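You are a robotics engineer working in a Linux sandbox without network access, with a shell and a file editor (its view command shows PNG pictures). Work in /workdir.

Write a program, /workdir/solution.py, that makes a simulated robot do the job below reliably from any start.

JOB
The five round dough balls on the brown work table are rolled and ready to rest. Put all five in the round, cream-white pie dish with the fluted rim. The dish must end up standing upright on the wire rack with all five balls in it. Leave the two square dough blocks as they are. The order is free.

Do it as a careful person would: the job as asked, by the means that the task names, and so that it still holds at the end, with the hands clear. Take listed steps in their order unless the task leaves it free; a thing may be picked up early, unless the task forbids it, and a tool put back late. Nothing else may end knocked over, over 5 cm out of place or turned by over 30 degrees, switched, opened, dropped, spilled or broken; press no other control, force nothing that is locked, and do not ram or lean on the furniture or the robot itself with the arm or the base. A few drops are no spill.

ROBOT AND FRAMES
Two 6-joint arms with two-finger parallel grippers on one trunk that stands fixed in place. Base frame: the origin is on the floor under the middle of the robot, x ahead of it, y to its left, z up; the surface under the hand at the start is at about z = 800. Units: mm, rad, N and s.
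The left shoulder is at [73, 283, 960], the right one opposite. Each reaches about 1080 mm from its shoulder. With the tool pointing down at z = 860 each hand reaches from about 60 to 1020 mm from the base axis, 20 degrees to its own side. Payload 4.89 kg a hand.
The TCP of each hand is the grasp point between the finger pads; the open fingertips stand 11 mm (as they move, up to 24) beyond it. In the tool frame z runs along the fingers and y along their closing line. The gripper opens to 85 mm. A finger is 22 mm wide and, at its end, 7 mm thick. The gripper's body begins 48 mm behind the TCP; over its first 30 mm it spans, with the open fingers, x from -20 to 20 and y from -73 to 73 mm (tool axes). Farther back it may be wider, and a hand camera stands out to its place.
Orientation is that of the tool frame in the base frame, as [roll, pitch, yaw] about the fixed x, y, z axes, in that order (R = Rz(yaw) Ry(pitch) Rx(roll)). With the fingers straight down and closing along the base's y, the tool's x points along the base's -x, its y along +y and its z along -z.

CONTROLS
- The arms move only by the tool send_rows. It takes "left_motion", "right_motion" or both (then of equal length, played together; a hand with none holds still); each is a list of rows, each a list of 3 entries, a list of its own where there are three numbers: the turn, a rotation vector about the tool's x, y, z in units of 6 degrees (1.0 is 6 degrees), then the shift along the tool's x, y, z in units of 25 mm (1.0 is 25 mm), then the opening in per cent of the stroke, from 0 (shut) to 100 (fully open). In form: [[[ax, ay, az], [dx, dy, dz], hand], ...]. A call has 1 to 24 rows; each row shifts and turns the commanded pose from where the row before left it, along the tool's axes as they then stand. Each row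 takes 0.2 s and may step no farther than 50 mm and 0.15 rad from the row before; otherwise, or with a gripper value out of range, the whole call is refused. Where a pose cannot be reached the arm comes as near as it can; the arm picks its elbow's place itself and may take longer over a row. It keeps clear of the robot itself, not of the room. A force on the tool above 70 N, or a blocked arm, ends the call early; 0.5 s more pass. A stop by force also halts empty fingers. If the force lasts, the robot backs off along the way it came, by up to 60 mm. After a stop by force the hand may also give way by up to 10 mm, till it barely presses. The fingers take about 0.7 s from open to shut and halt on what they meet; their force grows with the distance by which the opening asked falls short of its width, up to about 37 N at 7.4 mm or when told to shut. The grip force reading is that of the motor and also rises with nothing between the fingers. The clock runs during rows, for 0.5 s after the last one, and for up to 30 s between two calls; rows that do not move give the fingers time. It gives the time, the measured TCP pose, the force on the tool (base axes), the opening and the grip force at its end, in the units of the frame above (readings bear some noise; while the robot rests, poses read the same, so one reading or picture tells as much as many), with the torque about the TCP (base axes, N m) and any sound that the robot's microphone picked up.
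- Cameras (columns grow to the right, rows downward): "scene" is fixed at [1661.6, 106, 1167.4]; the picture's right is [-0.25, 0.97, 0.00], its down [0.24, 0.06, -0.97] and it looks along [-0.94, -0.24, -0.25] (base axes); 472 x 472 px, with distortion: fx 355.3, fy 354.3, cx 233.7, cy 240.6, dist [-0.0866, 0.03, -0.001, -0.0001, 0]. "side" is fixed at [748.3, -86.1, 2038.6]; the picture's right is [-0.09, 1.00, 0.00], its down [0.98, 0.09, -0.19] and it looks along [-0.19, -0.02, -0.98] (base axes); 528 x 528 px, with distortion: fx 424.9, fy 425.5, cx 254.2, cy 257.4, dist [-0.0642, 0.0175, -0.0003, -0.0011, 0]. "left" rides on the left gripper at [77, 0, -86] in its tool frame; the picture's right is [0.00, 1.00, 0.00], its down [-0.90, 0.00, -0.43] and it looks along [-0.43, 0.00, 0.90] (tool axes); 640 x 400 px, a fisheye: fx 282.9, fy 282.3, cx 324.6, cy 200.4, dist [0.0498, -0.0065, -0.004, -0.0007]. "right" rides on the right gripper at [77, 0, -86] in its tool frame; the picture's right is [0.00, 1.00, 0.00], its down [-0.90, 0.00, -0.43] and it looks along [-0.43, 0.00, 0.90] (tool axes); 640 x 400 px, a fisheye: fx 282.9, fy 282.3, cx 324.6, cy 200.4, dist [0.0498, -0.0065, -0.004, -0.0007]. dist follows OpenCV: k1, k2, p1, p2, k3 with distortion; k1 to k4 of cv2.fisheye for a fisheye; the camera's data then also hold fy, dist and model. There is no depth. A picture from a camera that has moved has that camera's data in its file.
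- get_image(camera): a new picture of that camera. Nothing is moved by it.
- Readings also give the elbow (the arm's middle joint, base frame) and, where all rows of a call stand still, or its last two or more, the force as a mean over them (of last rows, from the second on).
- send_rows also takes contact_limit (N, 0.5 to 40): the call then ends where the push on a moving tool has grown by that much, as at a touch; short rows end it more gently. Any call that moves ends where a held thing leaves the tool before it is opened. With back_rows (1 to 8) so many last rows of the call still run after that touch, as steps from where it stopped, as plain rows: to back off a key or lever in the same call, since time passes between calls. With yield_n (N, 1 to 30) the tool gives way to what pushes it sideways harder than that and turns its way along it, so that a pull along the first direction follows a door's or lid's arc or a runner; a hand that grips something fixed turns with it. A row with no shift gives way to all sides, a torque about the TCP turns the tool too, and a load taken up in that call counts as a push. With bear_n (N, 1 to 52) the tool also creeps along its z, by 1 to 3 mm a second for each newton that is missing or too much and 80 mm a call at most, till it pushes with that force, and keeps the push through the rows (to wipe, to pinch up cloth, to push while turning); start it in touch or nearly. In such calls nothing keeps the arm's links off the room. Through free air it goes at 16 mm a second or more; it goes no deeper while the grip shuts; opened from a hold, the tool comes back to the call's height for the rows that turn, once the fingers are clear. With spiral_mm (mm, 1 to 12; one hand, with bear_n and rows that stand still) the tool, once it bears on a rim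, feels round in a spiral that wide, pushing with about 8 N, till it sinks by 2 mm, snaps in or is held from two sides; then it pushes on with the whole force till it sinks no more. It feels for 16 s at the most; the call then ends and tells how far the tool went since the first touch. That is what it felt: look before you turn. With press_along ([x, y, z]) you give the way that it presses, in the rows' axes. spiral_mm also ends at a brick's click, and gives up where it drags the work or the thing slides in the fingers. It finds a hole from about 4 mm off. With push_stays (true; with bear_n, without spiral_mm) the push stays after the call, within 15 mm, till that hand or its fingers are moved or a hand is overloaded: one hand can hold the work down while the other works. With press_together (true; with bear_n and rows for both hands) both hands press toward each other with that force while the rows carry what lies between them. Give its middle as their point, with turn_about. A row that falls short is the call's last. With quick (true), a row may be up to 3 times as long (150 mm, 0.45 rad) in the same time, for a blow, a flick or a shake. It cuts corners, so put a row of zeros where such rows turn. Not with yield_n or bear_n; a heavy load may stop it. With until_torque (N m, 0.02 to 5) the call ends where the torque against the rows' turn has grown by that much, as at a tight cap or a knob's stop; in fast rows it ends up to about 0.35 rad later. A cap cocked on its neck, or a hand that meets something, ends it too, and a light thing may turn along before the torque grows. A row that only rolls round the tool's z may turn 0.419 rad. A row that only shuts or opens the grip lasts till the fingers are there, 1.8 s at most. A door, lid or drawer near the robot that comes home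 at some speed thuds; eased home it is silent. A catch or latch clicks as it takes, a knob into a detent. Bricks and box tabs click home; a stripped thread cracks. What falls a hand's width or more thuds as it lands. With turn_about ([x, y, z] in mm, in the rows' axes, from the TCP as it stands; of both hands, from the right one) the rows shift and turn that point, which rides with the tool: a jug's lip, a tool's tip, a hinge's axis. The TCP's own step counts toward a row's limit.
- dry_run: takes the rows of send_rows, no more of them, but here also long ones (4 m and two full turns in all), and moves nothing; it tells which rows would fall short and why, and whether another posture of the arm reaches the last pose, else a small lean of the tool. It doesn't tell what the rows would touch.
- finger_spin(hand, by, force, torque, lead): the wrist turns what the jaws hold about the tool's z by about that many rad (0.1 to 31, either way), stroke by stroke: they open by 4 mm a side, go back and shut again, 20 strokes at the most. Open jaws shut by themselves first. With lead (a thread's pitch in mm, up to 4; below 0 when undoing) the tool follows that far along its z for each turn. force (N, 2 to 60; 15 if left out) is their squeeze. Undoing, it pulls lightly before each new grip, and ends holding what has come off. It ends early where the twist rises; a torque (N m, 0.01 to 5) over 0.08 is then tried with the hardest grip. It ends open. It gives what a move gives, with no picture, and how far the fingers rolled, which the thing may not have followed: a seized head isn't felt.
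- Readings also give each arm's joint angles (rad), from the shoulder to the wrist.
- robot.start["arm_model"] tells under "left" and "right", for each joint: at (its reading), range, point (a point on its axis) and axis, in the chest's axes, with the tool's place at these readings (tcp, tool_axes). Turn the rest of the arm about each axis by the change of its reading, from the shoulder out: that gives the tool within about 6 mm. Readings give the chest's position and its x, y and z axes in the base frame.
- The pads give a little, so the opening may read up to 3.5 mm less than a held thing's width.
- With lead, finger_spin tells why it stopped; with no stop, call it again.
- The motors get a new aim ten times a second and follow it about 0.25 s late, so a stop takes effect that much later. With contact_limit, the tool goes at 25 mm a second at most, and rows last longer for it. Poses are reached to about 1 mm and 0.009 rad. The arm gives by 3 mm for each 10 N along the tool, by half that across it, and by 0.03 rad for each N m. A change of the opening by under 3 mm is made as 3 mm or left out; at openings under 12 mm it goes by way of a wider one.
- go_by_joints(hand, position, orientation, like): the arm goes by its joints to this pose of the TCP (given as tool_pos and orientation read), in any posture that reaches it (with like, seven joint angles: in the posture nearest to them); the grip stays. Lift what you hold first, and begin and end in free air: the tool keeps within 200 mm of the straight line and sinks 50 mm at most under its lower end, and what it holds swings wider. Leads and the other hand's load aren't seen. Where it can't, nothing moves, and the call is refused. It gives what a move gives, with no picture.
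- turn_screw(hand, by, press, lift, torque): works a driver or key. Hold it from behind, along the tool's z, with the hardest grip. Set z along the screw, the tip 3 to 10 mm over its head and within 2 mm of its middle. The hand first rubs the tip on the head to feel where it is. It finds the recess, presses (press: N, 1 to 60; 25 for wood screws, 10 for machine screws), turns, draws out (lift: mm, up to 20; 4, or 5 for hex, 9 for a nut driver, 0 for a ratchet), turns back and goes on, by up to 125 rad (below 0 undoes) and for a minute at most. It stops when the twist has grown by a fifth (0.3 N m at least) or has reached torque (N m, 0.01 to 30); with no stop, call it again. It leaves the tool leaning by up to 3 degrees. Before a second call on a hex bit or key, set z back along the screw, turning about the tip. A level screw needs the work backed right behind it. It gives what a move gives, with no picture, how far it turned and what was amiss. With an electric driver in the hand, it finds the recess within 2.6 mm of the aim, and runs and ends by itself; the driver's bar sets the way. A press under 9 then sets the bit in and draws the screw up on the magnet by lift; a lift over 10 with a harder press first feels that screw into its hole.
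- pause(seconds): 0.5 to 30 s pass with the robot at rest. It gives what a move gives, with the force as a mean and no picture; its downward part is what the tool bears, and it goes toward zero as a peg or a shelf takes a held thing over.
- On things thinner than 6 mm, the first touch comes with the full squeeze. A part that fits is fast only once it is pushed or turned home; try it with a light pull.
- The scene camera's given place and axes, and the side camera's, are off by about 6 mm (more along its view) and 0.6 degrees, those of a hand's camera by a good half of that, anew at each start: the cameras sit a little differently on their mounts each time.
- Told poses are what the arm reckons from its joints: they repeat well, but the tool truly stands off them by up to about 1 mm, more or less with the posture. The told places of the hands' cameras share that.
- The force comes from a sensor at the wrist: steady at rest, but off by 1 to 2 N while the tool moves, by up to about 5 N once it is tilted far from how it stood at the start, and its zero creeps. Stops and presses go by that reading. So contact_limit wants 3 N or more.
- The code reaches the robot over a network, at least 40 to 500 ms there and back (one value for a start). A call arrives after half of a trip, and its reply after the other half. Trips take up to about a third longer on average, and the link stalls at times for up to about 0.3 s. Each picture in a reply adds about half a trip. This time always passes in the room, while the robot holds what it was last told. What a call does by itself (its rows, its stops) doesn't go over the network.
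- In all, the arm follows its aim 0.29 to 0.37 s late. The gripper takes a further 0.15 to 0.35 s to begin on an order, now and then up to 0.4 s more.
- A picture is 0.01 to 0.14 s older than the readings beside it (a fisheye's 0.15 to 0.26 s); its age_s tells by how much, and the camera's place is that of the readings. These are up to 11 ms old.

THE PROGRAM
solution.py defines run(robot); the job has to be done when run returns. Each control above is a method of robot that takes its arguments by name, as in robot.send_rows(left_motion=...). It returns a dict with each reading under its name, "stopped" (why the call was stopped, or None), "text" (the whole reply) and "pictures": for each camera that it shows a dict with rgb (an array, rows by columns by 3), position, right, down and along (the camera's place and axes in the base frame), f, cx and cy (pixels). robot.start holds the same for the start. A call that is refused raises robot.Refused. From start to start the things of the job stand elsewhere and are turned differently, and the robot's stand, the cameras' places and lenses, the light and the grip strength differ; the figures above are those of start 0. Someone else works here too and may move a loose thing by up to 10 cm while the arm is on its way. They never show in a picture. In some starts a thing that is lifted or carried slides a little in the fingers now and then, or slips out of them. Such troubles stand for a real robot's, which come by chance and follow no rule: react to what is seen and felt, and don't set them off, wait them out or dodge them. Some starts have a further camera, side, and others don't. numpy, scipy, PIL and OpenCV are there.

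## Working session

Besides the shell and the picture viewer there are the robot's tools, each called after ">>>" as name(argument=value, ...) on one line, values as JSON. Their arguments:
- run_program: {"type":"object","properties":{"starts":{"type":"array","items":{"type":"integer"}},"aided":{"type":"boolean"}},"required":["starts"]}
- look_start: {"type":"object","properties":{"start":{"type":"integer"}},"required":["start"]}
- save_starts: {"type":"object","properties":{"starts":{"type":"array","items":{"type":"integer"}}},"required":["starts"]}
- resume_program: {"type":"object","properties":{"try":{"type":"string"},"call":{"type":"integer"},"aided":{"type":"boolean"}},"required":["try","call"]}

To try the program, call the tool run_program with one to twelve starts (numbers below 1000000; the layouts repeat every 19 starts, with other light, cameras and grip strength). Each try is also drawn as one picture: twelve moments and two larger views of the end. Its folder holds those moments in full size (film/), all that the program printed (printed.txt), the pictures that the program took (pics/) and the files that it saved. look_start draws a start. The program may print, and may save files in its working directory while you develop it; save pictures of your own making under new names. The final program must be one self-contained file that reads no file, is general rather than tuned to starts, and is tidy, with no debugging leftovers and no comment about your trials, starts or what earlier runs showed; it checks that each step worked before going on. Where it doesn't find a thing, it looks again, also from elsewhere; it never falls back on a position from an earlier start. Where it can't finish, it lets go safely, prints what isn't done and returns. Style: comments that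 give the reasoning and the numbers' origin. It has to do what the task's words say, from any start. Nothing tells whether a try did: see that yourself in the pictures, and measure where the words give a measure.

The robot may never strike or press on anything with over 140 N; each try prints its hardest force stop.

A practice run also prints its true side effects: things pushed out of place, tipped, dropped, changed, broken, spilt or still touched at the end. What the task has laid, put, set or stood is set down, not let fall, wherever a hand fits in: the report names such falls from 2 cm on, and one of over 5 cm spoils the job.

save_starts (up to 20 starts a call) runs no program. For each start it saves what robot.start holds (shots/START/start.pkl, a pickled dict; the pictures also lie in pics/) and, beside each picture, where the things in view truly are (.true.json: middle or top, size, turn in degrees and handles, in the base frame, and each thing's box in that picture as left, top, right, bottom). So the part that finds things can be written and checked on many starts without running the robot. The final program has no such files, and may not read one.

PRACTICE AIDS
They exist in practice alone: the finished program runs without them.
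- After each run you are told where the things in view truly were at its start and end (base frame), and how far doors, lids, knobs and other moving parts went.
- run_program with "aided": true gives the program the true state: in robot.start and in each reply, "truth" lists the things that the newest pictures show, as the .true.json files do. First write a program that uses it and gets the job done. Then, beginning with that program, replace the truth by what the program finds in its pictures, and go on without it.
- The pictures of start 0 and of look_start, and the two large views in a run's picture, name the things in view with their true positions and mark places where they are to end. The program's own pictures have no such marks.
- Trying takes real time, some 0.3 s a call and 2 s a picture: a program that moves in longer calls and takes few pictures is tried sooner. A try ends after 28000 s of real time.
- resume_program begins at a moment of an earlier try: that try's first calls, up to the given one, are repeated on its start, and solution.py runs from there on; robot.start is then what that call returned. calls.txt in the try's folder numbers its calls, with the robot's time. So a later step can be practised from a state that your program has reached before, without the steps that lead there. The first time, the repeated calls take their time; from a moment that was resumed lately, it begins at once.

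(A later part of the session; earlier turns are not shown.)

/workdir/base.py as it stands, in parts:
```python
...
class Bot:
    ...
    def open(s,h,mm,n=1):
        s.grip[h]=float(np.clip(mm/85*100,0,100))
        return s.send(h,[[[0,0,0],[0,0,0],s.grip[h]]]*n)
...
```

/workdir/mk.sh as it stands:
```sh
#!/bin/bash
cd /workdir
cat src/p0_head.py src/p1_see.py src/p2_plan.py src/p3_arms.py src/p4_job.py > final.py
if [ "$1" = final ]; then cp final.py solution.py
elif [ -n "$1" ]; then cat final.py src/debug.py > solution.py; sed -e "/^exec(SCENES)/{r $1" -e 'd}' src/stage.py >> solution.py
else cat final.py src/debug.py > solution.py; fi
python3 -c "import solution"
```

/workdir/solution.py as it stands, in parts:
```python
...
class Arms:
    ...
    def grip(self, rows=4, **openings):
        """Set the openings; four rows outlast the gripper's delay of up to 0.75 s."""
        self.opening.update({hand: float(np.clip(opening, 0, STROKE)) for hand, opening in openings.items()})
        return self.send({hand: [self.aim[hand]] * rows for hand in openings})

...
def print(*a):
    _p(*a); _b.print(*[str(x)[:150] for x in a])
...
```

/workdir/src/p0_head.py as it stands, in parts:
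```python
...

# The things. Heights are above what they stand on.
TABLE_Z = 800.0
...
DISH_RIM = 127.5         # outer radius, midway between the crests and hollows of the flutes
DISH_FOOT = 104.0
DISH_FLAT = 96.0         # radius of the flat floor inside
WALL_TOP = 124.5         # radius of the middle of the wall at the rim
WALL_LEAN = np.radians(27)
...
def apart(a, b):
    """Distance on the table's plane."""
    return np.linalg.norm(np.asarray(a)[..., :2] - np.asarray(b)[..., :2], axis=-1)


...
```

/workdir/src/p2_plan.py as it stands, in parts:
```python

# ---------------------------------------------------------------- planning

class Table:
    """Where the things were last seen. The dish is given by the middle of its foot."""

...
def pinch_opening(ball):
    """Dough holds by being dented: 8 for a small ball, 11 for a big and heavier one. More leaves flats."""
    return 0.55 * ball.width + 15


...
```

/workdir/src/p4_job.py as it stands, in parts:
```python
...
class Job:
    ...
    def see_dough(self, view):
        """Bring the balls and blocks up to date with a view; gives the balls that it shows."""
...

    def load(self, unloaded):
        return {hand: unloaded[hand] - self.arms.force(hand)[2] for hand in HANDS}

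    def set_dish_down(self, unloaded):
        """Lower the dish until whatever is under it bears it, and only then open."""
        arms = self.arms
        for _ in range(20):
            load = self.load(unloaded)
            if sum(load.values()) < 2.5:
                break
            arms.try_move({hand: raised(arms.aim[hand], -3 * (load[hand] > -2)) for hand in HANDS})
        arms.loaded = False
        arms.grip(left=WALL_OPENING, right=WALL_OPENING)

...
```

```bash
cd /workdir && ./mk.sh final && awk 'length>120{print FILENAME": "FNR}' solution.py; wc -l solution.py; python3 - <<'E'
import ast,re,collections
s=open('/workdir/solution.py').read(); t=ast.parse(s)
names=[n.name for n in ast.walk(t) if isinstance(n,(ast.FunctionDef,ast.ClassDef))]+[x.id for n in t.body if isinstance(n,ast.Assign) for x in n.targets]
print('unused:',[n for n in set(names) if len(re.findall(r'\b'+n+r'\b',s))<2])
print([l.strip() for l in s.split('\n') if re.search(r'open\(|pickle|truth|print\(|\btrial|\bstarts?\b.*#|#.*\b(start|run|tr(y|ied|ial))',l)])
E
sed -n '/^# -* the job/,$p' solution.py | sed -n 1,190p
```

```text
1058 solution.py
unused: ['DISH_FLAT']
['# Coarse: the 400 x 260 rectangles that hold most wire, tried at every 4 degrees.', 'trials = []', 'trials.append((score.max(), *shifts[score.argmax()], yaw))', 'score, *place = max(trials)', 'print(f"Not done: {\'; \'.join(undone)}." if undone else "Done: the dish stands on the rack with all five balls.")', 'print(f"Setback: {setback}.")']
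# ---------------------------------------------------------------- the job

# A hand camera has a free view from 15 degrees behind it to 35 ahead, and far to either side.
TABLE_VIEWS = [overhead(400, 40, 1240), overhead(560, 60, 1200), overhead(340, -100, 1240),
               overhead(460, 130, 1100), overhead(700, -200, 1200), overhead(760, 40, 1100, 15)]
RACK_VIEWS = [overhead(640, -290, 1240, 3), overhead(740, -240, 1220, 8), overhead(560, -380, 1260),
              overhead(700, -60, 1200, 10)]
# Above the right arm's work, with the forearm over everything on the counter to the left.
LEFT_REST = overhead(330, 300, 1240)
CLEAR_Z = 900.0          # from this height on, empty fingers pass over all that they work with
HOVER = 85.0             # from here a hand camera sees what is to be gripped, and the fingers are clear
CHECK_LIFT = 16.0        # twice what a held ball may sink, and too low for a loose one to come to harm
DISH_LIFT = 38.0         # clears the rack and the blocks, with 4 of sag
SETBACKS = 12


class Job:
    def __init__(self, robot):
        self.arms = Arms(robot)
        self.table = Table()
        self.reached_for = []

    def travel(self, **goals):
        """Bring empty hands to their goals, first rising clear if they are low."""
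        aim = self.arms.aim
        low = {hand: raised(aim[hand], CLEAR_Z - aim[hand].p[2]) for hand in goals if aim[hand].p[2] < CLEAR_Z - 15}
        if low:
            self.arms.move(low, 120)
        self.arms.move(goals)

    def look_from(self, pose):
        self.arms.opening["right"] = STROKE
        self.travel(right=pose)
        return self.arms.look("right")

    def see_dish(self, view):
        """The middle of the dish's foot as this view shows it, or None."""
        table = self.table
        rim = None if table.dish is None else fit_rim(view, table.dish + DISH_HEIGHT * UP)
        if rim is None:
            rim = find_dish(view, (TABLE_Z if table.dish is None else table.dish[2]) + DISH_HEIGHT)
        if rim is None:
            return None
        level = table.level(rim, DISH_FOOT)
        return at(view.onto_level(rim, level + DISH_HEIGHT), level)

    def see_dough(self, view):
        """Bring the balls and blocks up to date with a view; gives the balls that it shows."""
        table = self.table
        balls, others = [], []
        for middle, ball in find_dough(view):
            # A ball strays from an oval by up to 1.5 and a square block by 2.3 or more.
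            # In the dish there are no blocks, but neighbours blur the outline.
            if ball is not None and ball.flaw < (3.0 if table.in_dish(middle) else 1.9):
                balls.append(ball._replace(centre=view.onto_level(ball.centre, table.support(middle) + BALL_MIDDLE)))
            else:
                others.append(middle)

        def remains(point, fresh):
            """Not seen anew, but hidden or still showing as dough; otherwise it has been moved."""
            showing = view.sample(view.seen, point[None])[0] < 0.99 or view.sample(view.dough, point[None])[0] > 0
            return showing and all(apart(point, other) > 35 for other in fresh)

        table.balls = balls + [old for old in table.balls if remains(old.centre, [new.centre for new in balls])]
        table.blocks = [block for block in others + [old for old in table.blocks if remains(old, others)]
                        if not table.in_dish(block) and all(apart(block, ball.centre) > 35 for ball in table.balls)]
        return balls

    def survey(self):
        """Look from one place after another until the dish and all five balls are found."""
        table = self.table
        views = TABLE_VIEWS
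        if table.dish is not None and not table.loose_balls():
            views = [plan_view(table.dish)] + views
        table.balls, dish = [], None
        for pose in views:
            view = self.look_from(pose)
            if dish is None:
                dish = self.see_dish(view)
                table.dish = table.dish if dish is None else dish
            self.see_dough(view)
            if dish is not None and len(table.balls) >= BALLS:
                return
        if dish is None:
            raise Setback("the dish is not to be seen")

    def locate_rack(self):
        """A rack that is partly out of sight can fit wrongly, so two views have to agree."""
        found = [] if self.table.rack is None else [self.table.rack]
        for pose in RACK_VIEWS:
            rack = find_rack(self.look_from(pose))
            if rack is not None:
                if any(apart(rack.xy, other.xy) < 15 and abs(np.sin(rack.yaw - other.yaw)) < 0.1 for other in found):
                    self.table.rack = rack
                    return
                found.append(rack)
        raise Setback("the rack is not to be seen")

    def next_ball(self):
        """The loose ball least often reached for, or None. One that resists thrice waits till the dish is away."""
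        def attempts(ball):
            return sum(apart(ball.centre, place) < 20 for place in self.reached_for)

        ball = min(self.table.loose_balls(), key=attempts, default=None)
        return ball if ball is not None and (attempts(ball) < 3 or self.dish_on_rack()) else None

    def approach(self, ball):
        """Hover over the ball, following it if it has been moved; gives it as seen from there."""
        arms, table = self.arms, self.table
        for _ in range(4):
            lean, pose = plan_pick(table, ball)
            arms.opening["right"] = min(ball.width + BALL_PLAY, STROKE)
            self.travel(right=backed(pose, HOVER))
            expected = ball.centre
            view = arms.look("right")
            dish = self.see_dish(view)
            if dish is not None and apart(dish, table.dish) > 20:
                table.move_dish(dish)
            near = [seen for seen in self.see_dough(view)
                    if apart(seen.centre, expected) < 125 and not table.in_dish(seen.centre)]
            if not near:
                raise Setback("a ball is no longer where it was")
            ball = min(near, key=lambda seen: apart(seen.centre, expected))
            if apart(ball.centre, expected) < 12:
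                return ball, lean, around_ball(ball.centre, pose.R)
        raise Setback("a ball doesn't stay in one place")

    def pick_up(self, ball, pose):
        """Close on the ball and check the grip with a low lift; gives the pose from which it has come up."""
        arms, dish = self.arms, self.table.dish
        arms.feel_to({"right": pose}, limit=5, slack=4)
        close = outline_ball(arms.look("right"), ball.centre, in_hand=True)
        if close is None or np.linalg.norm(close.centre - ball.centre) > 7:
            raise Setback("the ball isn't between the fingers")
        arms.grip(rows=2, right=pinch_opening(ball) + 4)
        arms.grip(right=pinch_opening(ball))
        # A ball under the overhang of the dish's wall is drawn out as it rises.
        away = heading(bearing(ball.centre - dish)) * max(DISH_RIM + ball.radius + 10 - apart(ball.centre, dish), 0)
        pose = Pose(pose.p + away, pose.R)
        arms.try_move({"right": raised(pose, CHECK_LIFT)}, 80)
        # A sound grip lets the ball sink by up to 6.
        if sunk_by(arms.look("right"), close.centre + away + CHECK_LIFT * UP) > 7.5:
            arms.try_move({"right": pose}, 60, contact_limit=5)
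            raise Setback("the ball didn't come up with the hand")
        return pose

    def put_in_dish(self, ball, pose, lean):
        """Carry the ball that was gripped in that pose to a free spot in the dish, or else back."""
        arms, table = self.arms, self.table
        hold = np.array([0, 0, (ball.centre[2] - pose.p[2]) / pose.R[2, 2]])
        # Just high enough to pass over the rim and other balls after sinking 8 in the fingers.
        height = pose.p[2] + table.dish[2] + DISH_FLOOR + BALL_TOP + 10 + BALL_MIDDLE - ball.centre[2]

        def aloft(goal):
            return {"right": Pose(at(goal.p, height), goal.R)}

        def in_hand(view):
            return holds_ball(view, view.tool.p + view.tool.R @ hold, arms.gap("right"))

        try:
            arms.move(aloft(pose), 110)
            for _ in range(4):
                spot, R = plan_place(table, ball, lean)
                arms.move(aloft(around_ball(spot, R)), 170)
                view = arms.look("right")
                if not in_hand(view):
                    raise Setback("the ball has slipped out of the hand")
                dish = self.see_dish(view)
                if dish is None:
                    raise Setback("the dish is no longer under the ball")
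                shift = dish - table.dish
                table.move_dish(dish)
                if np.linalg.norm(shift) < 10:
                    arms.feel_to({"right": around_ball(spot + shift, R)}, limit=5, slack=8)
                    table.balls = [other._replace(centre=spot + shift) if other is ball else other
                                   for other in table.balls]
                    return
            raise Setback("the dish doesn't stay in one place")
        except Setback:
            if in_hand(arms.look("right")):
                arms.try_move(aloft(arms.aim["right"]), 110)
                arms.try_move(aloft(pose), 170)
                arms.try_move({"right": pose}, 60, contact_limit=5)
            raise

    def fetch(self, ball):
        """Take one ball from the table and set it down in the dish."""
        arms = self.arms
        self.reached_for.append(ball.centre)
        ball, lean, pose = self.approach(ball)
```

```bash
cd /workdir && python3 - <<'E'
def sub(f,a,b):
    s=open(f).read(); assert s.count(a)>=1,(f,a); open(f,'w').write(s.replace(a,b))
H='src/p0_head.py';P='src/p1_see.py'; Q='src/p2_plan.py'; J='src/p4_job.py'
sub(H,'DISH_FLAT = 96.0         # radius of the flat floor inside\n','')
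sub(H,'DISH_FOOT = 104.0\n','DISH_FOOT = 104.0        # radius on which it stands\n')
sub(H,"# The things. Heights are above what they stand on.","# The things, by their measured sizes. Heights are above what they stand on.")
sub(P,'trials','fits')
sub(Q,'''# ---------------------------------------------------------------- planning
''','''# ---------------------------------------------------------------- planning
# Each plan scores its options in mm: clearance and reach count until there is enough of them,
# and leaning or twisting a hand costs a little, so that the plainest pose wins where all is free.
''')
sub(J,'SETBACKS = 12\n','SETBACKS = 12            # two for each ball and for the dish\n')
sub(J,'''            near = [seen for seen in self.see_dough(view)
''','''            # It may have been moved by up to 100.
            near = [seen for seen in self.see_dough(view)
''')
sub(J,'''            if apart(ball.centre, expected) < 12:
''','''            # Within 12, the way down still passes the ball with the fingers' play.
            if apart(ball.centre, expected) < 12:
''')
sub(J,'''        arms.grip(rows=2, right=pinch_opening(ball) + 4)
''','''        # Two steps, so that the pads meet the dough gently and centre it before they dent it.
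        arms.grip(rows=2, right=pinch_opening(ball) + 4)
''')
sub(J,'''    def load(self, unloaded):
''','''    def load(self, unloaded):
        """The weight on each hand in N; the dish weighs about 11 empty and 14 full."""
''')
sub(J,'''        """Lower the dish until whatever is under it bears it, and only then open."""
''','''        """Lower the dish until whatever is under it bears it, and only then open.

        The arm gives by 3 for each 10 N, so steps of 3 never press hard.
        """
''')
E
./mk.sh final && awk 'length>120{print FILENAME": "FNR}' solution.py; sed -n '/def reach_for_dish/,$p' solution.py; md5sum solution.py
```

```text
    def reach_for_dish(self, side, leans):
        """Put both hands astride the dish's wall."""
        arms, table = self.arms, self.table
        arms.opening.update(left=WALL_OPENING, right=WALL_OPENING)
        self.travel(**{hand: raised(pose, HOVER) for hand, pose in grips(table.dish, side, leans).items()})
        # Each hand goes by its own camera, whose errors it shares.
        seen = {hand: self.see_dish(arms.look(hand)) for hand in HANDS}
        found = [dish for dish in seen.values() if dish is not None]
        if not found:
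            raise Setback("the dish is no longer where it was")
        if any(apart(dish, table.dish) > 12 for dish in found):
            table.move_dish(found[-1])
            raise Setback("the dish has been moved")
        poses = {hand: on_wall(hand, found[0] if seen[hand] is None else seen[hand], side, leans[hand])
                 for hand in HANDS}
        arms.move({hand: backed(pose, 42) for hand, pose in poses.items()}, 100)
        arms.feel_to(poses, limit=8, slack=12)

    def check_dish_held(self):
        """The wall reads 5 to 9 between the jaws; shut jaws read 0."""
        if not all(2.5 < self.arms.gap(hand) < 14 for hand in HANDS):
            raise Setback("a hand hasn't got the dish's wall")

    def load(self, unloaded):
        """The weight on each hand in N; the dish weighs about 11 empty and 14 full."""
        return {hand: unloaded[hand] - self.arms.force(hand)[2] for hand in HANDS}

    def set_dish_down(self, unloaded):
        """Lower the dish until whatever is under it bears it, and only then open.

        The arm gives by 3 for each 10 N, so steps of 3 never press hard.
        """
        arms = self.arms
        for _ in range(20):
            load = self.load(unloaded)
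            if sum(load.values()) < 2.5:
                break
            arms.try_move({hand: raised(arms.aim[hand], -3 * (load[hand] > -2)) for hand in HANDS})
        arms.loaded = False
        arms.grip(left=WALL_OPENING, right=WALL_OPENING)

    def carry_dish(self):
        """Carry the dish level between both hands and stand it on the rack."""
        arms, table = self.arms, self.table
        leans, side, spot, last_side = plan_carry(table)
        if least_reach(grips(spot, last_side, leans)) < 0:
            raise Setback("the rack is out of reach of both hands")
        route = plan_route(table, spot)
        # A ball that isn't in yet may lie right by the wall; then the dish has to pass over it.
        lift = TABLE_Z + (BALL_TOP + 8 if table.missing() else DISH_LIFT) - table.dish[2]
        try:
            self.reach_for_dish(side, leans)
            unloaded = {hand: arms.force(hand)[2] for hand in HANDS}
            try:
                arms.loaded = True
                arms.grip(left=0, right=0)
                self.check_dish_held()
                arms.move({hand: raised(arms.aim[hand], lift) for hand in HANDS}, 40)
                self.check_dish_held()
                if sum(self.load(unloaded).values()) < 8:
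                    raise Setback("the dish hasn't come up")
                start = dict(arms.aim)

                def way(share):
                    R = turn("z", share * (last_side - side))
                    return {hand: Pose(route(share) + R @ (pose.p - table.dish), R @ pose.R)
                            for hand, pose in start.items()}

                stopped = arms.follow(way, 100)
                if stopped:
                    raise Setback(f"the carry was stopped ({stopped})")
                self.check_dish_held()
            finally:
                self.set_dish_down(unloaded)
                middle = np.mean([arms.pose(hand).p for hand in HANDS], 0)
                table.move_dish(at(middle, table.level(middle, DISH_FOOT)))
        finally:
            # Back along the wall until the fingers are over the rim, then up.
            arms.try_move({hand: backed(arms.aim[hand], 60) for hand in HANDS}, 60)
            arms.try_move({hand: raised(backed(arms.aim[hand], 50), 90) for hand in HANDS})
            self.travel(left=LEFT_REST)

    def dish_on_rack(self):
        """The foot may stand over the frame by 15; its middle is then still 89 inside."""
        return self.table.within_rack(self.table.dish) > DISH_FOOT - 15

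    def advance(self):
        """Look the table over and do the next thing; tells whether nothing was left to do."""
        table = self.table
        if table.rack is None:
            self.travel(left=LEFT_REST)
            self.locate_rack()
        self.survey()
        ball = self.next_ball()
        if ball is not None:
            self.fetch(ball)
            return False
        rack = table.rack
        self.locate_rack()
        if apart(rack.xy, table.rack.xy) > 15:
            # The heights at which the dish and the balls were reckoned may be wrong now.
            return False
        if not self.dish_on_rack():
            self.carry_dish()
            return False
        return True

    def report(self, finished):
        """Print what the last pictures show to be left undone."""
        missing = self.table.missing()
        undone = [f"only {BALLS - missing} of the {BALLS} balls are seen in the dish"] if missing else []
        if not (finished and self.dish_on_rack()):
            undone.append("the dish isn't seen standing on the rack")
        print(f"Not done: {'; '.join(undone)}." if undone else "Done: the dish stands on the rack with all five balls.")

    def run(self):
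        finished, setbacks = False, 0
        # A step for each ball, one for the dish and one to check, and as many again for repeats.
        for _ in range(2 * (BALLS + 2) + SETBACKS):
            try:
                finished = self.advance()
            except Setback as setback:
                print(f"Setback: {setback}.")
                setbacks += 1
            if finished or setbacks == SETBACKS:
                break
        low = {hand: raised(pose, 1000 - pose.p[2]) for hand, pose in self.arms.aim.items() if pose.p[2] < 1000}
        if low:
            self.arms.try_move(low, 120)
        self.report(finished)


def run(robot):
    Job(robot).run()
953a325f5b20b72ec6c03c7027f8c0df  solution.py
```

>>> run_program(starts=[200,201,202,203,204,205,206,207,208,209,210,211])

```text
start 200: the program ran to its end; ended at 261 s after 115 calls; force stops 0; side effects: none; picture: runs/018_start200/film.png
truly, at the start (base frame, mm): dough ball middle [653.0, -45.0, 820.0]; pie dish top [417.0, -71.0, 807.0], turned 108.0 degrees; dough ball middle [647.0, 33.0, 820.0]; dough ball middle [666.0, 165.0, 818.0]; dough ball middle [627.0, 279.0, 819.0]; dough ball middle [463.0, 254.0, 819.0]; pie dish middle [417.0, -71.0, 822.0], turned 108.0 degrees; rack top [947.0, -277.0, 818.0], turned 3.0 degrees; dough block middle [522.0, -269.0, 811.0]; dough block middle [468.0, -272.0, 811.0]; clear bottle middle [760.0, 570.0, 1164.0], turned -90.0 degrees; lid middle [760.0, 570.0, 1263.0], turned -90.0 degrees
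truly, at the end (base frame, mm): dough ball middle [940.0, -277.0, 845.0]; pie dish top [940.0, -277.0, 825.0], turned 121.0 degrees; dough ball middle [902.0, -327.0, 845.0]; dough ball middle [892.0, -239.0, 842.0]; dough ball middle [994.0, -316.0, 844.0]; dough ball middle [980.0, -224.0, 844.0]; pie dish middle [940.0, -277.0, 840.0], turned 121.0 degrees; rack top [947.0, -277.0, 818.0], turned 3.0 degrees; dough block middle [522.0, -269.0, 811.0]
Done: the dish stands on the rack with all five balls.

start 201: the program ran to its end; ended at 235 s after 113 calls; force stops 0; side effects: none; picture: runs/018_start201/film.png
truly, at the start (base frame, mm): dough ball middle [603.0, -45.0, 820.0]; pie dish top [387.0, -54.0, 807.0], turned -34.0 degrees; dough ball middle [597.0, 33.0, 820.0]; dough ball middle [616.0, 165.0, 818.0]; dough ball middle [577.0, 279.0, 819.0]; dough ball middle [413.0, 254.0, 819.0]; pie dish middle [387.0, -54.0, 822.0], turned -34.0 degrees; rack top [856.0, -282.0, 818.0], turned 122.0 degrees; clear bottle middle [710.0, 570.0, 1164.0], turned -90.0 degrees; dough block middle [472.0, -269.0, 811.0]; baking powder bottle middle [835.0, 575.0, 1169.0], turned 0.0 degrees; dough block middle [418.0, -272.0, 811.0]; cooling rack middle [856.0, -282.0, 809.0], turned 122.0 degrees; steel dough pan middle [490.0, 735.0, 1085.0], turned -88.0 degrees; blue bottle middle [950.0, 580.0, 1174.0], turned -90.0 degrees; pale folded dough middle [414.0, 735.0, 1089.0]
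truly, at the end (base frame, mm): dough ball middle [856.0, -280.0, 845.0]; pie dish top [854.0, -283.0, 825.0], turned -20.0 degrees; dough ball middle [818.0, -333.0, 845.0]; dough ball middle [802.0, -243.0, 843.0]; dough ball middle [905.0, -319.0, 844.0]; dough ball middle [893.0, -229.0, 844.0]; pie dish middle [854.0, -283.0, 840.0], turned -20.0 degrees; rack top [856.0, -282.0, 818.0], turned 122.0 degrees
Done: the dish stands on the rack with all five balls.

start 202: the program ran to its end; ended at 210 s after 113 calls; force stops 0; side effects: none; picture: runs/018_start202/film.png
truly, at the start (base frame, mm): dough ball middle [653.0, -45.0, 820.0]; pie dish top [474.0, -55.0, 807.0], turned 5.0 degrees; dough ball middle [647.0, 33.0, 820.0]; dough ball middle [666.0, 165.0, 818.0]; dough ball middle [627.0, 279.0, 819.0]; dough ball middle [463.0, 254.0, 819.0]; pie dish middle [474.0, -55.0, 822.0], turned 5.0 degrees; rack top [912.0, -285.0, 818.0], turned -8.0 degrees; dough block middle [522.0, -269.0, 811.0]; dough block middle [468.0, -272.0, 811.0]; clear bottle middle [760.0, 570.0, 1164.0], turned -90.0 degrees; lid middle [760.0, 570.0, 1263.0], turned -90.0 degrees; baking powder bottle middle [885.0, 575.0, 1169.0], turned 0.0 degrees; steel dough pan middle [540.0, 735.0, 1085.0], turned -88.0 degrees; glossy yellow dough middle [609.0, 735.0, 1088.0]; pale folded dough middle [464.0, 735.0, 1089.0]
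truly, at the end (base frame, mm): dough ball middle [907.0, -285.0, 845.0]; pie dish top [907.0, -288.0, 825.0], turned 37.0 degrees; dough ball middle [888.0, -348.0, 845.0]; dough ball middle [927.0, -225.0, 843.0]; dough ball middle [973.0, -307.0, 844.0]; dough ball middle [845.0, -269.0, 844.0]; pie dish middle [907.0, -288.0, 840.0], turned 37.0 degrees; rack top [912.0, -285.0, 818.0], turned -8.0 degrees; dough block middle [522.0, -269.0, 811.0]
Done: the dish stands on the rack with all five balls.

start 203: the program ran to its end; ended at 244 s after 128 calls; force stops 0; side effects: none; picture: runs/018_start203/film.png
truly, at the start (base frame, mm): dough ball middle [653.0, -45.0, 820.0]; pie dish top [412.0, -104.0, 807.0], turned -88.0 degrees; dough ball middle [647.0, 33.0, 820.0]; dough ball middle [666.0, 165.0, 818.0]; dough ball middle [627.0, 279.0, 819.0]; dough ball middle [463.0, 254.0, 819.0]; pie dish middle [412.0, -104.0, 822.0], turned -88.0 degrees; rack top [914.0, -289.0, 818.0], turned 109.0 degrees; dough block middle [522.0, -269.0, 811.0]; dough block middle [468.0, -272.0, 811.0]; cooling rack middle [914.0, -289.0, 809.0], turned 109.0 degrees; clear bottle middle [760.0, 570.0, 1164.0], turned -90.0 degrees
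truly, at the end (base frame, mm): dough ball middle [912.0, -283.0, 845.0]; pie dish top [912.0, -285.0, 825.0], turned -73.0 degrees; dough ball middle [876.0, -337.0, 845.0]; dough ball middle [863.0, -248.0, 843.0]; dough ball middle [962.0, -321.0, 844.0]; dough ball middle [951.0, -232.0, 844.0]; pie dish middle [912.0, -285.0, 840.0], turned -73.0 degrees; rack top [914.0, -289.0, 818.0], turned 109.0 degrees; dough block middle [522.0, -269.0, 811.0]
Setback: the ball didn't come up with the hand.
Done: the dish stands on the rack with all five balls.

start 204: the program ran to its end; ended at 215 s after 114 calls; force stops 0; side effects: none; picture: runs/018_start204/film.png
truly, at the start (base frame, mm): dough ball middle [603.0, -45.0, 820.0]; pie dish top [420.0, -82.0, 807.0], turned 87.0 degrees; dough ball middle [597.0, 33.0, 820.0]; dough ball middle [616.0, 165.0, 818.0]; dough ball middle [577.0, 279.0, 819.0]; dough ball middle [413.0, 254.0, 819.0]; pie dish middle [420.0, -82.0, 822.0], turned 87.0 degrees; rack top [874.0, -324.0, 818.0], turned 89.0 degrees; clear bottle middle [710.0, 570.0, 1164.0], turned -90.0 degrees; lid middle [710.0, 570.0, 1263.0], turned -90.0 degrees; baking powder bottle middle [835.0, 575.0, 1169.0], turned 0.0 degrees; dough block middle [472.0, -269.0, 811.0]; dough block middle [418.0, -272.0, 811.0]; lid middle [835.0, 575.0, 1273.0], turned 0.0 degrees; blue bottle middle [950.0, 580.0, 1174.0], turned -90.0 degrees; steel dough pan middle [490.0, 735.0, 1085.0], turned -88.0 degrees
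truly, at the end (base frame, mm): dough ball middle [872.0, -326.0, 845.0]; pie dish top [872.0, -327.0, 825.0], turned 102.0 degrees; dough ball middle [836.0, -379.0, 845.0]; dough ball middle [909.0, -273.0, 842.0]; dough ball middle [927.0, -365.0, 844.0]; dough ball middle [818.0, -292.0, 844.0]; pie dish middle [872.0, -327.0, 840.0], turned 102.0 degrees; rack top [874.0, -324.0, 818.0], turned 89.0 degrees
Done: the dish stands on the rack with all five balls.

start 205: the program ran to its end; ended at 209 s after 114 calls; force stops 0; side effects: none; picture: runs/018_start205/film.png
truly, at the start (base frame, mm): dough ball middle [653.0, -95.0, 820.0]; pie dish top [412.0, -60.0, 807.0], turned -90.0 degrees; dough ball middle [647.0, -17.0, 820.0]; dough ball middle [666.0, 115.0, 818.0]; dough ball middle [627.0, 229.0, 819.0]; dough ball middle [463.0, 204.0, 819.0]; pie dish middle [412.0, -60.0, 822.0], turned -90.0 degrees; rack top [768.0, -380.0, 818.0], turned 6.0 degrees; dough block middle [522.0, -319.0, 811.0]; dough block middle [468.0, -322.0, 811.0]; clear bottle middle [760.0, 520.0, 1164.0], turned -90.0 degrees; cooling rack middle [768.0, -380.0, 809.0], turned 6.0 degrees
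truly, at the end (base frame, mm): dough ball middle [725.0, -423.0, 845.0]; pie dish top [768.0, -378.0, 825.0], turned -84.0 degrees; dough ball middle [769.0, -377.0, 845.0]; dough ball middle [724.0, -334.0, 843.0]; dough ball middle [817.0, -424.0, 844.0]; dough ball middle [813.0, -333.0, 844.0]; pie dish middle [768.0, -378.0, 840.0], turned -84.0 degrees; rack top [768.0, -380.0, 818.0], turned 6.0 degrees; pale folded dough middle [464.0, 685.0, 1089.0]; dough block middle [522.0, -319.0, 811.0]
Done: the dish stands on the rack with all five balls.

start 206: the program ran to its end; ended at 427 s after 195 calls; force stops 0; side effects: none; picture: runs/018_start206/film.png
truly, at the start (base frame, mm): dough ball middle [603.0, -95.0, 820.0]; pie dish top [350.0, -140.0, 807.0], turned -172.0 degrees; dough ball middle [597.0, -17.0, 820.0]; dough ball middle [616.0, 115.0, 818.0]; dough ball middle [577.0, 229.0, 819.0]; dough ball middle [413.0, 204.0, 819.0]; pie dish middle [350.0, -140.0, 822.0], turned -172.0 degrees; rack top [714.0, -291.0, 818.0], turned -177.0 degrees; dough block middle [472.0, -319.0, 811.0]; dough block middle [418.0, -322.0, 811.0]; cooling rack middle [714.0, -291.0, 809.0], turned -177.0 degrees; clear bottle middle [710.0, 520.0, 1164.0], turned -90.0 degrees; lid middle [710.0, 520.0, 1263.0], turned -90.0 degrees
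truly, at the end (base frame, mm): dough ball middle [712.0, -288.0, 845.0]; pie dish top [712.0, -289.0, 825.0], turned 179.0 degrees; dough ball middle [659.0, -322.0, 845.0]; dough ball middle [744.0, -342.0, 843.0]; dough ball middle [661.0, -254.0, 844.0]; dough ball middle [767.0, -255.0, 844.0]; pie dish middle [712.0, -289.0, 840.0], turned 179.0 degrees; rack top [714.0, -291.0, 818.0], turned -177.0 degrees; pale folded dough middle [414.0, 685.0, 1089.0]; cooling rack middle [714.0, -291.0, 809.0], turned -177.0 degrees; lid middle [710.0, 520.0, 1263.0], turned -90.0 degrees; clear bottle middle [710.0, 520.0, 1164.0], turned -90.0 degrees; steel dough pan middle [490.0, 685.0, 1085.0], turned -88.0 degrees
Setback: the dish is no longer under the ball.
Setback: the dish is no longer under the ball.
Setback: the dish is no longer under the ball.
Setback: the dish is no longer under the ball.
Done: the dish stands on the rack with all five balls.

start 207: the program ran to its end; ended at 225 s after 114 calls; force stops 0; side effects: none; picture: runs/018_start207/film.png
truly, at the start (base frame, mm): dough ball middle [653.0, 5.0, 820.0]; pie dish top [442.0, -15.0, 807.0], turned -70.0 degrees; dough ball middle [647.0, 83.0, 820.0]; dough ball middle [666.0, 215.0, 818.0]; dough ball middle [627.0, 329.0, 819.0]; dough ball middle [463.0, 304.0, 819.0]; pie dish middle [442.0, -15.0, 822.0], turned -70.0 degrees; rack top [945.0, -141.0, 818.0], turned -87.0 degrees; dough block middle [522.0, -219.0, 811.0]; dough block middle [468.0, -222.0, 811.0]; clear bottle middle [760.0, 620.0, 1164.0], turned -90.0 degrees; steel dough pan middle [540.0, 785.0, 1085.0], turned -88.0 degrees; glossy yellow dough middle [609.0, 785.0, 1088.0];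 baking powder bottle middle [885.0, 625.0, 1169.0], turned 0.0 degrees
truly, at the end (base frame, mm): dough ball middle [943.0, -139.0, 845.0]; pie dish top [942.0, -143.0, 825.0], turned -56.0 degrees; dough ball middle [906.0, -191.0, 845.0]; dough ball middle [978.0, -90.0, 843.0]; dough ball middle [990.0, -177.0, 844.0]; dough ball middle [891.0, -106.0, 844.0]; pie dish middle [942.0, -143.0, 840.0], turned -56.0 degrees; rack top [945.0, -141.0, 818.0], turned -87.0 degrees
Done: the dish stands on the rack with all five balls.

start 208: the program ran to its end; ended at 227 s after 114 calls; force stops 0; side effects: none; picture: runs/018_start208/film.png
truly, at the start (base frame, mm): dough ball middle [653.0, -45.0, 820.0]; pie dish top [438.0, -64.0, 807.0], turned 168.0 degrees; dough ball middle [647.0, 33.0, 820.0]; dough ball middle [666.0, 165.0, 818.0]; dough ball middle [627.0, 279.0, 819.0]; dough ball middle [463.0, 254.0, 819.0]; pie dish middle [438.0, -64.0, 822.0], turned 168.0 degrees; rack top [846.0, -323.0, 818.0], turned 168.0 degrees; dough block middle [522.0, -269.0, 811.0]; clear bottle middle [760.0, 570.0, 1164.0], turned -90.0 degrees; dough block middle [468.0, -272.0, 811.0]; cooling rack middle [846.0, -323.0, 809.0], turned 168.0 degrees; baking powder bottle middle [885.0, 575.0, 1169.0], turned 0.0 degrees; glossy yellow dough middle [609.0, 735.0, 1088.0]; blue bottle middle [1000.0, 580.0, 1174.0], turned -90.0 degrees; steel dough pan middle [540.0, 735.0, 1085.0], turned -88.0 degrees
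truly, at the end (base frame, mm): dough ball middle [844.0, -320.0, 845.0]; pie dish top [844.0, -321.0, 825.0], turned -177.0 degrees; dough ball middle [808.0, -371.0, 845.0]; dough ball middle [795.0, -285.0, 843.0]; dough ball middle [900.0, -358.0, 844.0]; dough ball middle [882.0, -267.0, 844.0]; pie dish middle [844.0, -321.0, 840.0], turned -177.0 degrees; rack top [846.0, -323.0, 818.0], turned 168.0 degrees; dough block middle [522.0, -269.0, 811.0]
Done: the dish stands on the rack with all five balls.

start 209: the program ran to its end; ended at 232 s after 114 calls; force stops 0; side effects: none; picture: runs/018_start209/film.png
truly, at the start (base frame, mm): dough ball middle [603.0, -45.0, 820.0]; pie dish top [377.0, -13.0, 807.0], turned -72.0 degrees; dough ball middle [597.0, 33.0, 820.0]; dough ball middle [616.0, 165.0, 818.0]; dough ball middle [577.0, 279.0, 819.0]; dough ball middle [413.0, 254.0, 819.0]; pie dish middle [377.0, -13.0, 822.0], turned -72.0 degrees; rack top [877.0, -204.0, 818.0], turned 148.0 degrees; clear bottle middle [710.0, 570.0, 1164.0], turned -90.0 degrees; baking powder bottle middle [835.0, 575.0, 1169.0], turned 0.0 degrees; glossy yellow dough middle [558.0, 735.0, 1088.0]; dough block middle [472.0, -269.0, 811.0]; steel dough pan middle [490.0, 735.0, 1085.0], turned -88.0 degrees; lid middle [835.0, 575.0, 1273.0], turned 0.0 degrees; dough block middle [418.0, -272.0, 811.0]; pale folded dough middle [414.0, 735.0, 1089.0]
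truly, at the end (base frame, mm): dough ball middle [832.0, -254.0, 845.0]; pie dish top [875.0, -207.0, 825.0], turned -67.0 degrees; dough ball middle [876.0, -206.0, 845.0]; dough ball middle [828.0, -161.0, 843.0]; dough ball middle [918.0, -252.0, 843.0]; dough ball middle [923.0, -161.0, 844.0]; pie dish middle [875.0, -207.0, 840.0], turned -67.0 degrees; rack top [877.0, -204.0, 818.0], turned 148.0 degrees
Done: the dish stands on the rack with all five balls.

start 210: the program ran to its end; ended at 245 s after 114 calls; force stops 0; side effects: none; picture: runs/018_start210/film.png
truly, at the start (base frame, mm): dough ball middle [653.0, -45.0, 820.0]; pie dish top [423.0, -62.0, 807.0], turned -104.0 degrees; dough ball middle [647.0, 33.0, 820.0]; dough ball middle [666.0, 165.0, 818.0]; dough ball middle [627.0, 279.0, 819.0]; dough ball middle [463.0, 254.0, 819.0]; pie dish middle [423.0, -62.0, 822.0], turned -104.0 degrees; rack top [834.0, -277.0, 818.0], turned -174.0 degrees; dough block middle [522.0, -269.0, 811.0]; dough block middle [468.0, -272.0, 811.0]; clear bottle middle [760.0, 570.0, 1164.0], turned -90.0 degrees; lid middle [760.0, 570.0, 1263.0], turned -90.0 degrees; cooling rack middle [834.0, -277.0, 809.0], turned -174.0 degrees; baking powder bottle middle [885.0, 575.0, 1169.0], turned 0.0 degrees; glossy yellow dough middle [609.0, 735.0, 1088.0]; steel dough pan middle [540.0, 735.0, 1085.0], turned -88.0 degrees
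truly, at the end (base frame, mm): dough ball middle [832.0, -278.0, 845.0]; pie dish top [831.0, -278.0, 825.0], turned -98.0 degrees; dough ball middle [789.0, -323.0, 845.0]; dough ball middle [788.0, -235.0, 843.0]; dough ball middle [880.0, -324.0, 844.0]; dough ball middle [877.0, -232.0, 844.0]; pie dish middle [831.0, -278.0, 840.0], turned -98.0 degrees; rack top [834.0, -277.0, 818.0], turned -174.0 degrees; dough block middle [522.0, -269.0, 811.0]
Done: the dish stands on the rack with all five balls.

start 211: the program ran to its end; ended at 259 s after 114 calls; force stops 0; side effects: none; picture: runs/018_start211/film.png
truly, at the start (base frame, mm): dough ball middle [653.0, 5.0, 820.0]; pie dish top [420.0, 23.0, 807.0], turned 88.0 degrees; dough ball middle [647.0, 83.0, 820.0]; dough ball middle [666.0, 215.0, 818.0]; dough ball middle [627.0, 329.0, 819.0]; dough ball middle [463.0, 304.0, 819.0]; pie dish middle [420.0, 23.0, 822.0], turned 88.0 degrees; rack top [822.0, -286.0, 818.0], turned -162.0 degrees; dough block middle [522.0, -219.0, 811.0]; dough block middle [468.0, -222.0, 811.0]; clear bottle middle [760.0, 620.0, 1164.0], turned -90.0 degrees; cooling rack middle [822.0, -286.0, 809.0], turned -162.0 degrees; lid middle [760.0, 620.0, 1263.0], turned -90.0 degrees
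truly, at the end (base frame, mm): dough ball middle [823.0, -285.0, 845.0]; pie dish top [822.0, -287.0, 825.0], turned 94.0 degrees; dough ball middle [777.0, -333.0, 845.0]; dough ball middle [774.0, -241.0, 843.0]; dough ball middle [865.0, -331.0, 844.0]; dough ball middle [867.0, -239.0, 844.0]; pie dish middle [822.0, -287.0, 840.0], turned 94.0 degrees; rack top [822.0, -286.0, 818.0], turned -162.0 degrees
Done: the dish stands on the rack with all five balls.
```

```bash
cd /workdir && ls runs/018_start206/pics | head -80 | tr '\n' ' '; sed -n 48,90p runs/018_start206/calls.txt | cut -c1-100; python3 -c "
import json,glob
f=sorted(glob.glob('runs/018_start206/pics/*.json'))[10]; print(f,open(f).read()[:900])"
```

```text
000_left.json 000_left.png 000_right.json 000_right.png 000_scene.json 000_scene.png 000_side.json 000_side.png 004_right.json 004_right.png 006_right.json 006_right.png 009_right.json 009_right.png 011_right.json 011_right.png 014_right.json 014_right.png 019_right.json 019_right.png 023_right.json 023_right.png 030_right.json 030_right.png 032_right.json 032_right.png 035_right.json 035_right.png 040_right.json 040_right.png 044_right.json 044_right.png 051_right.json 051_right.png 053_right.json 053_right.png 056_right.json 056_right.png 061_right.json 061_right.png 065_right.json 065_right.png 071_right.json 071_right.png 074_right.json 074_right.png 077_right.json 077_right.png 081_right.json 081_right.png 085_right.json 085_right.png 086_right.json 086_right.png 096_right.json 096_right.png 098_right.json 098_right.png 101_right.json 101_right.png 105_right.json 105_right.png 109_right.json 109_right.png 110_right.json 110_right.png 118_right.json 118_right.png 121_right.json 121_right.png 123_right.json 123_right.png 128_right.json 128_right.png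 131_right.json 131_right.png 137_right.json 137_right.png 139_right.json 139_right.png 48 99.9 s send_rows
49 103.8 s send_rows
50 104.1 s get_image
51 107.5 s send_rows
52 109.8 s send_rows
53 111.8 s send_rows
54 115.4 s send_rows
55 115.8 s get_image
56 120.0 s send_rows
57 120.3 s get_image
58 125.2 s send_rows
59 125.6 s get_image
60 127.8 s send_rows
61 129.8 s send_rows
62 131.3 s send_rows
63 131.6 s get_image
64 133.4 s send_rows
65 138.2 s send_rows
66 138.6 s get_image
67 139.2 s get_image
68 140.8 s send_rows
69 145.6 s send_rows
70 149.2 s send_rows
71 151.6 s send_rows
72 153.6 s send_rows
73 157.4 s send_rows
74 157.8 s get_image
75 162.2 s send_rows
76 162.6 s get_image
77 167.5 s send_rows
78 167.8 s get_image
79 169.8 s send_rows
80 172.1 s send_rows
81 173.5 s send_rows
82 173.8 s get_image
83 175.6 s send_rows
84 180.9 s send_rows
85 181.2 s get_image
86 181.8 s get_image
87 183.4 s send_rows
88 188.6 s send_rows
89 192.1 s send_rows
90 194.5 s send_rows
runs/018_start206/pics/023_right.json {"position": [296.0, -190.7, 969.7], "right": [-0.6987, 0.7155, -0.0009], "down": [0.6476, 0.633, 0.4242], "along": [0.3041, 0.2958, -0.9055], "f": 282.9, "cx": 324.6, "cy": 200.4, "fy": 282.3, "dist": [0.0498, -0.0065, -0.004, -0.0007], "model": "fisheye", "age_s": 0.182}
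```

View /workdir/runs/018_start206/film.png

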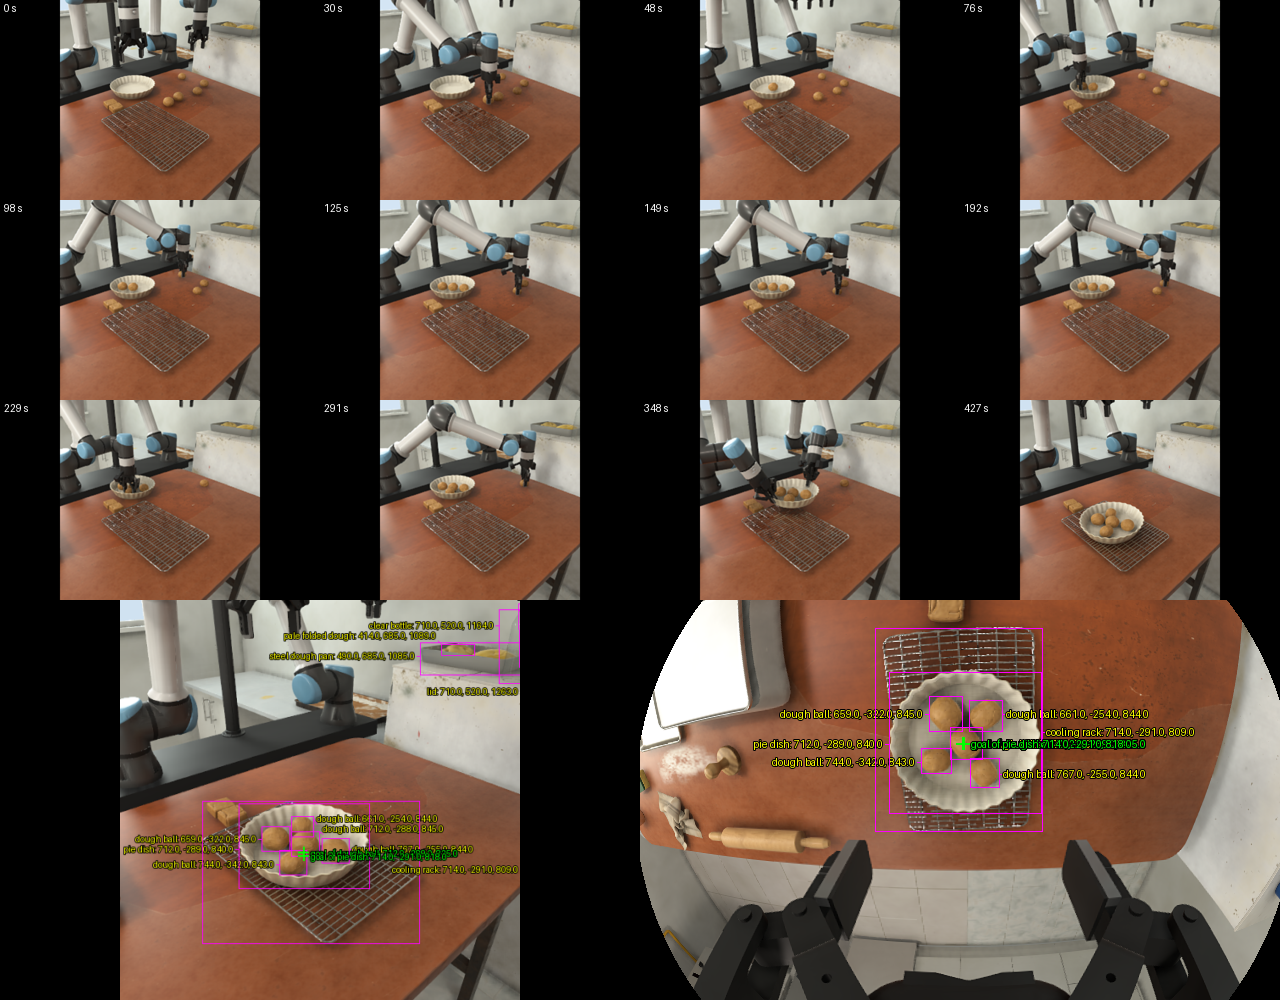

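```bash
cd /workdir && md5sum solution.py && cat runs/018_start206/printed.txt | head -30 && ls runs/018_start206/pics | head -100 | tr '\n' ' ' && wc -l src/*.py
```

```text
953a325f5b20b72ec6c03c7027f8c0df  solution.py
Setback: the dish is no longer under the ball.
Setback: the dish is no longer under the ball.
Setback: the dish is no longer under the ball.
Setback: the dish is no longer under the ball.
Done: the dish stands on the rack with all five balls.
000_left.json 000_left.png 000_right.json 000_right.png 000_scene.json 000_scene.png 000_side.json 000_side.png 004_right.json 004_right.png 006_right.json 006_right.png 009_right.json 009_right.png 011_right.json 011_right.png 014_right.json 014_right.png 019_right.json 019_right.png 023_right.json 023_right.png 030_right.json 030_right.png 032_right.json 032_right.png 035_right.json 035_right.png 040_right.json 040_right.png 044_right.json 044_right.png 051_right.json 051_right.png 053_right.json 053_right.png 056_right.json 056_right.png 061_right.json 061_right.png 065_right.json 065_right.png 071_right.json 071_right.png 074_right.json 074_right.png 077_right.json 077_right.png 081_right.json 081_right.png 085_right.json 085_right.png 086_right.json 086_right.png 096_right.json 096_right.png 098_right.json 098_right.png 101_right.json 101_right.png 105_right.json 105_right.png 109_right.json 109_right.png 110_right.json 110_right.png 118_right.json 118_right.png 121_right.json 121_right.png 123_right.json 123_right.png 128_right.json 128_right.png 131_right.json 131_right.png 137_right.json 137_right.png 139_right.json 139_right.png 142_right.json 142_right.png 146_right.json 146_right.png 150_right.json 150_right.png 151_right.json 151_right.png 159_right.json 159_right.png 161_right.json 161_right.png 163_right.json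 163_right.png 168_right.json 168_right.png 171_right.json 171_right.png 172_right.json 172_right.png    58 src/debug.py
   89 src/p0_head.py
  304 src/p1_see.py
  234 src/p2_plan.py
  103 src/p3_arms.py
  336 src/p4_job.py
   93 src/stage.py
 1217 total
```

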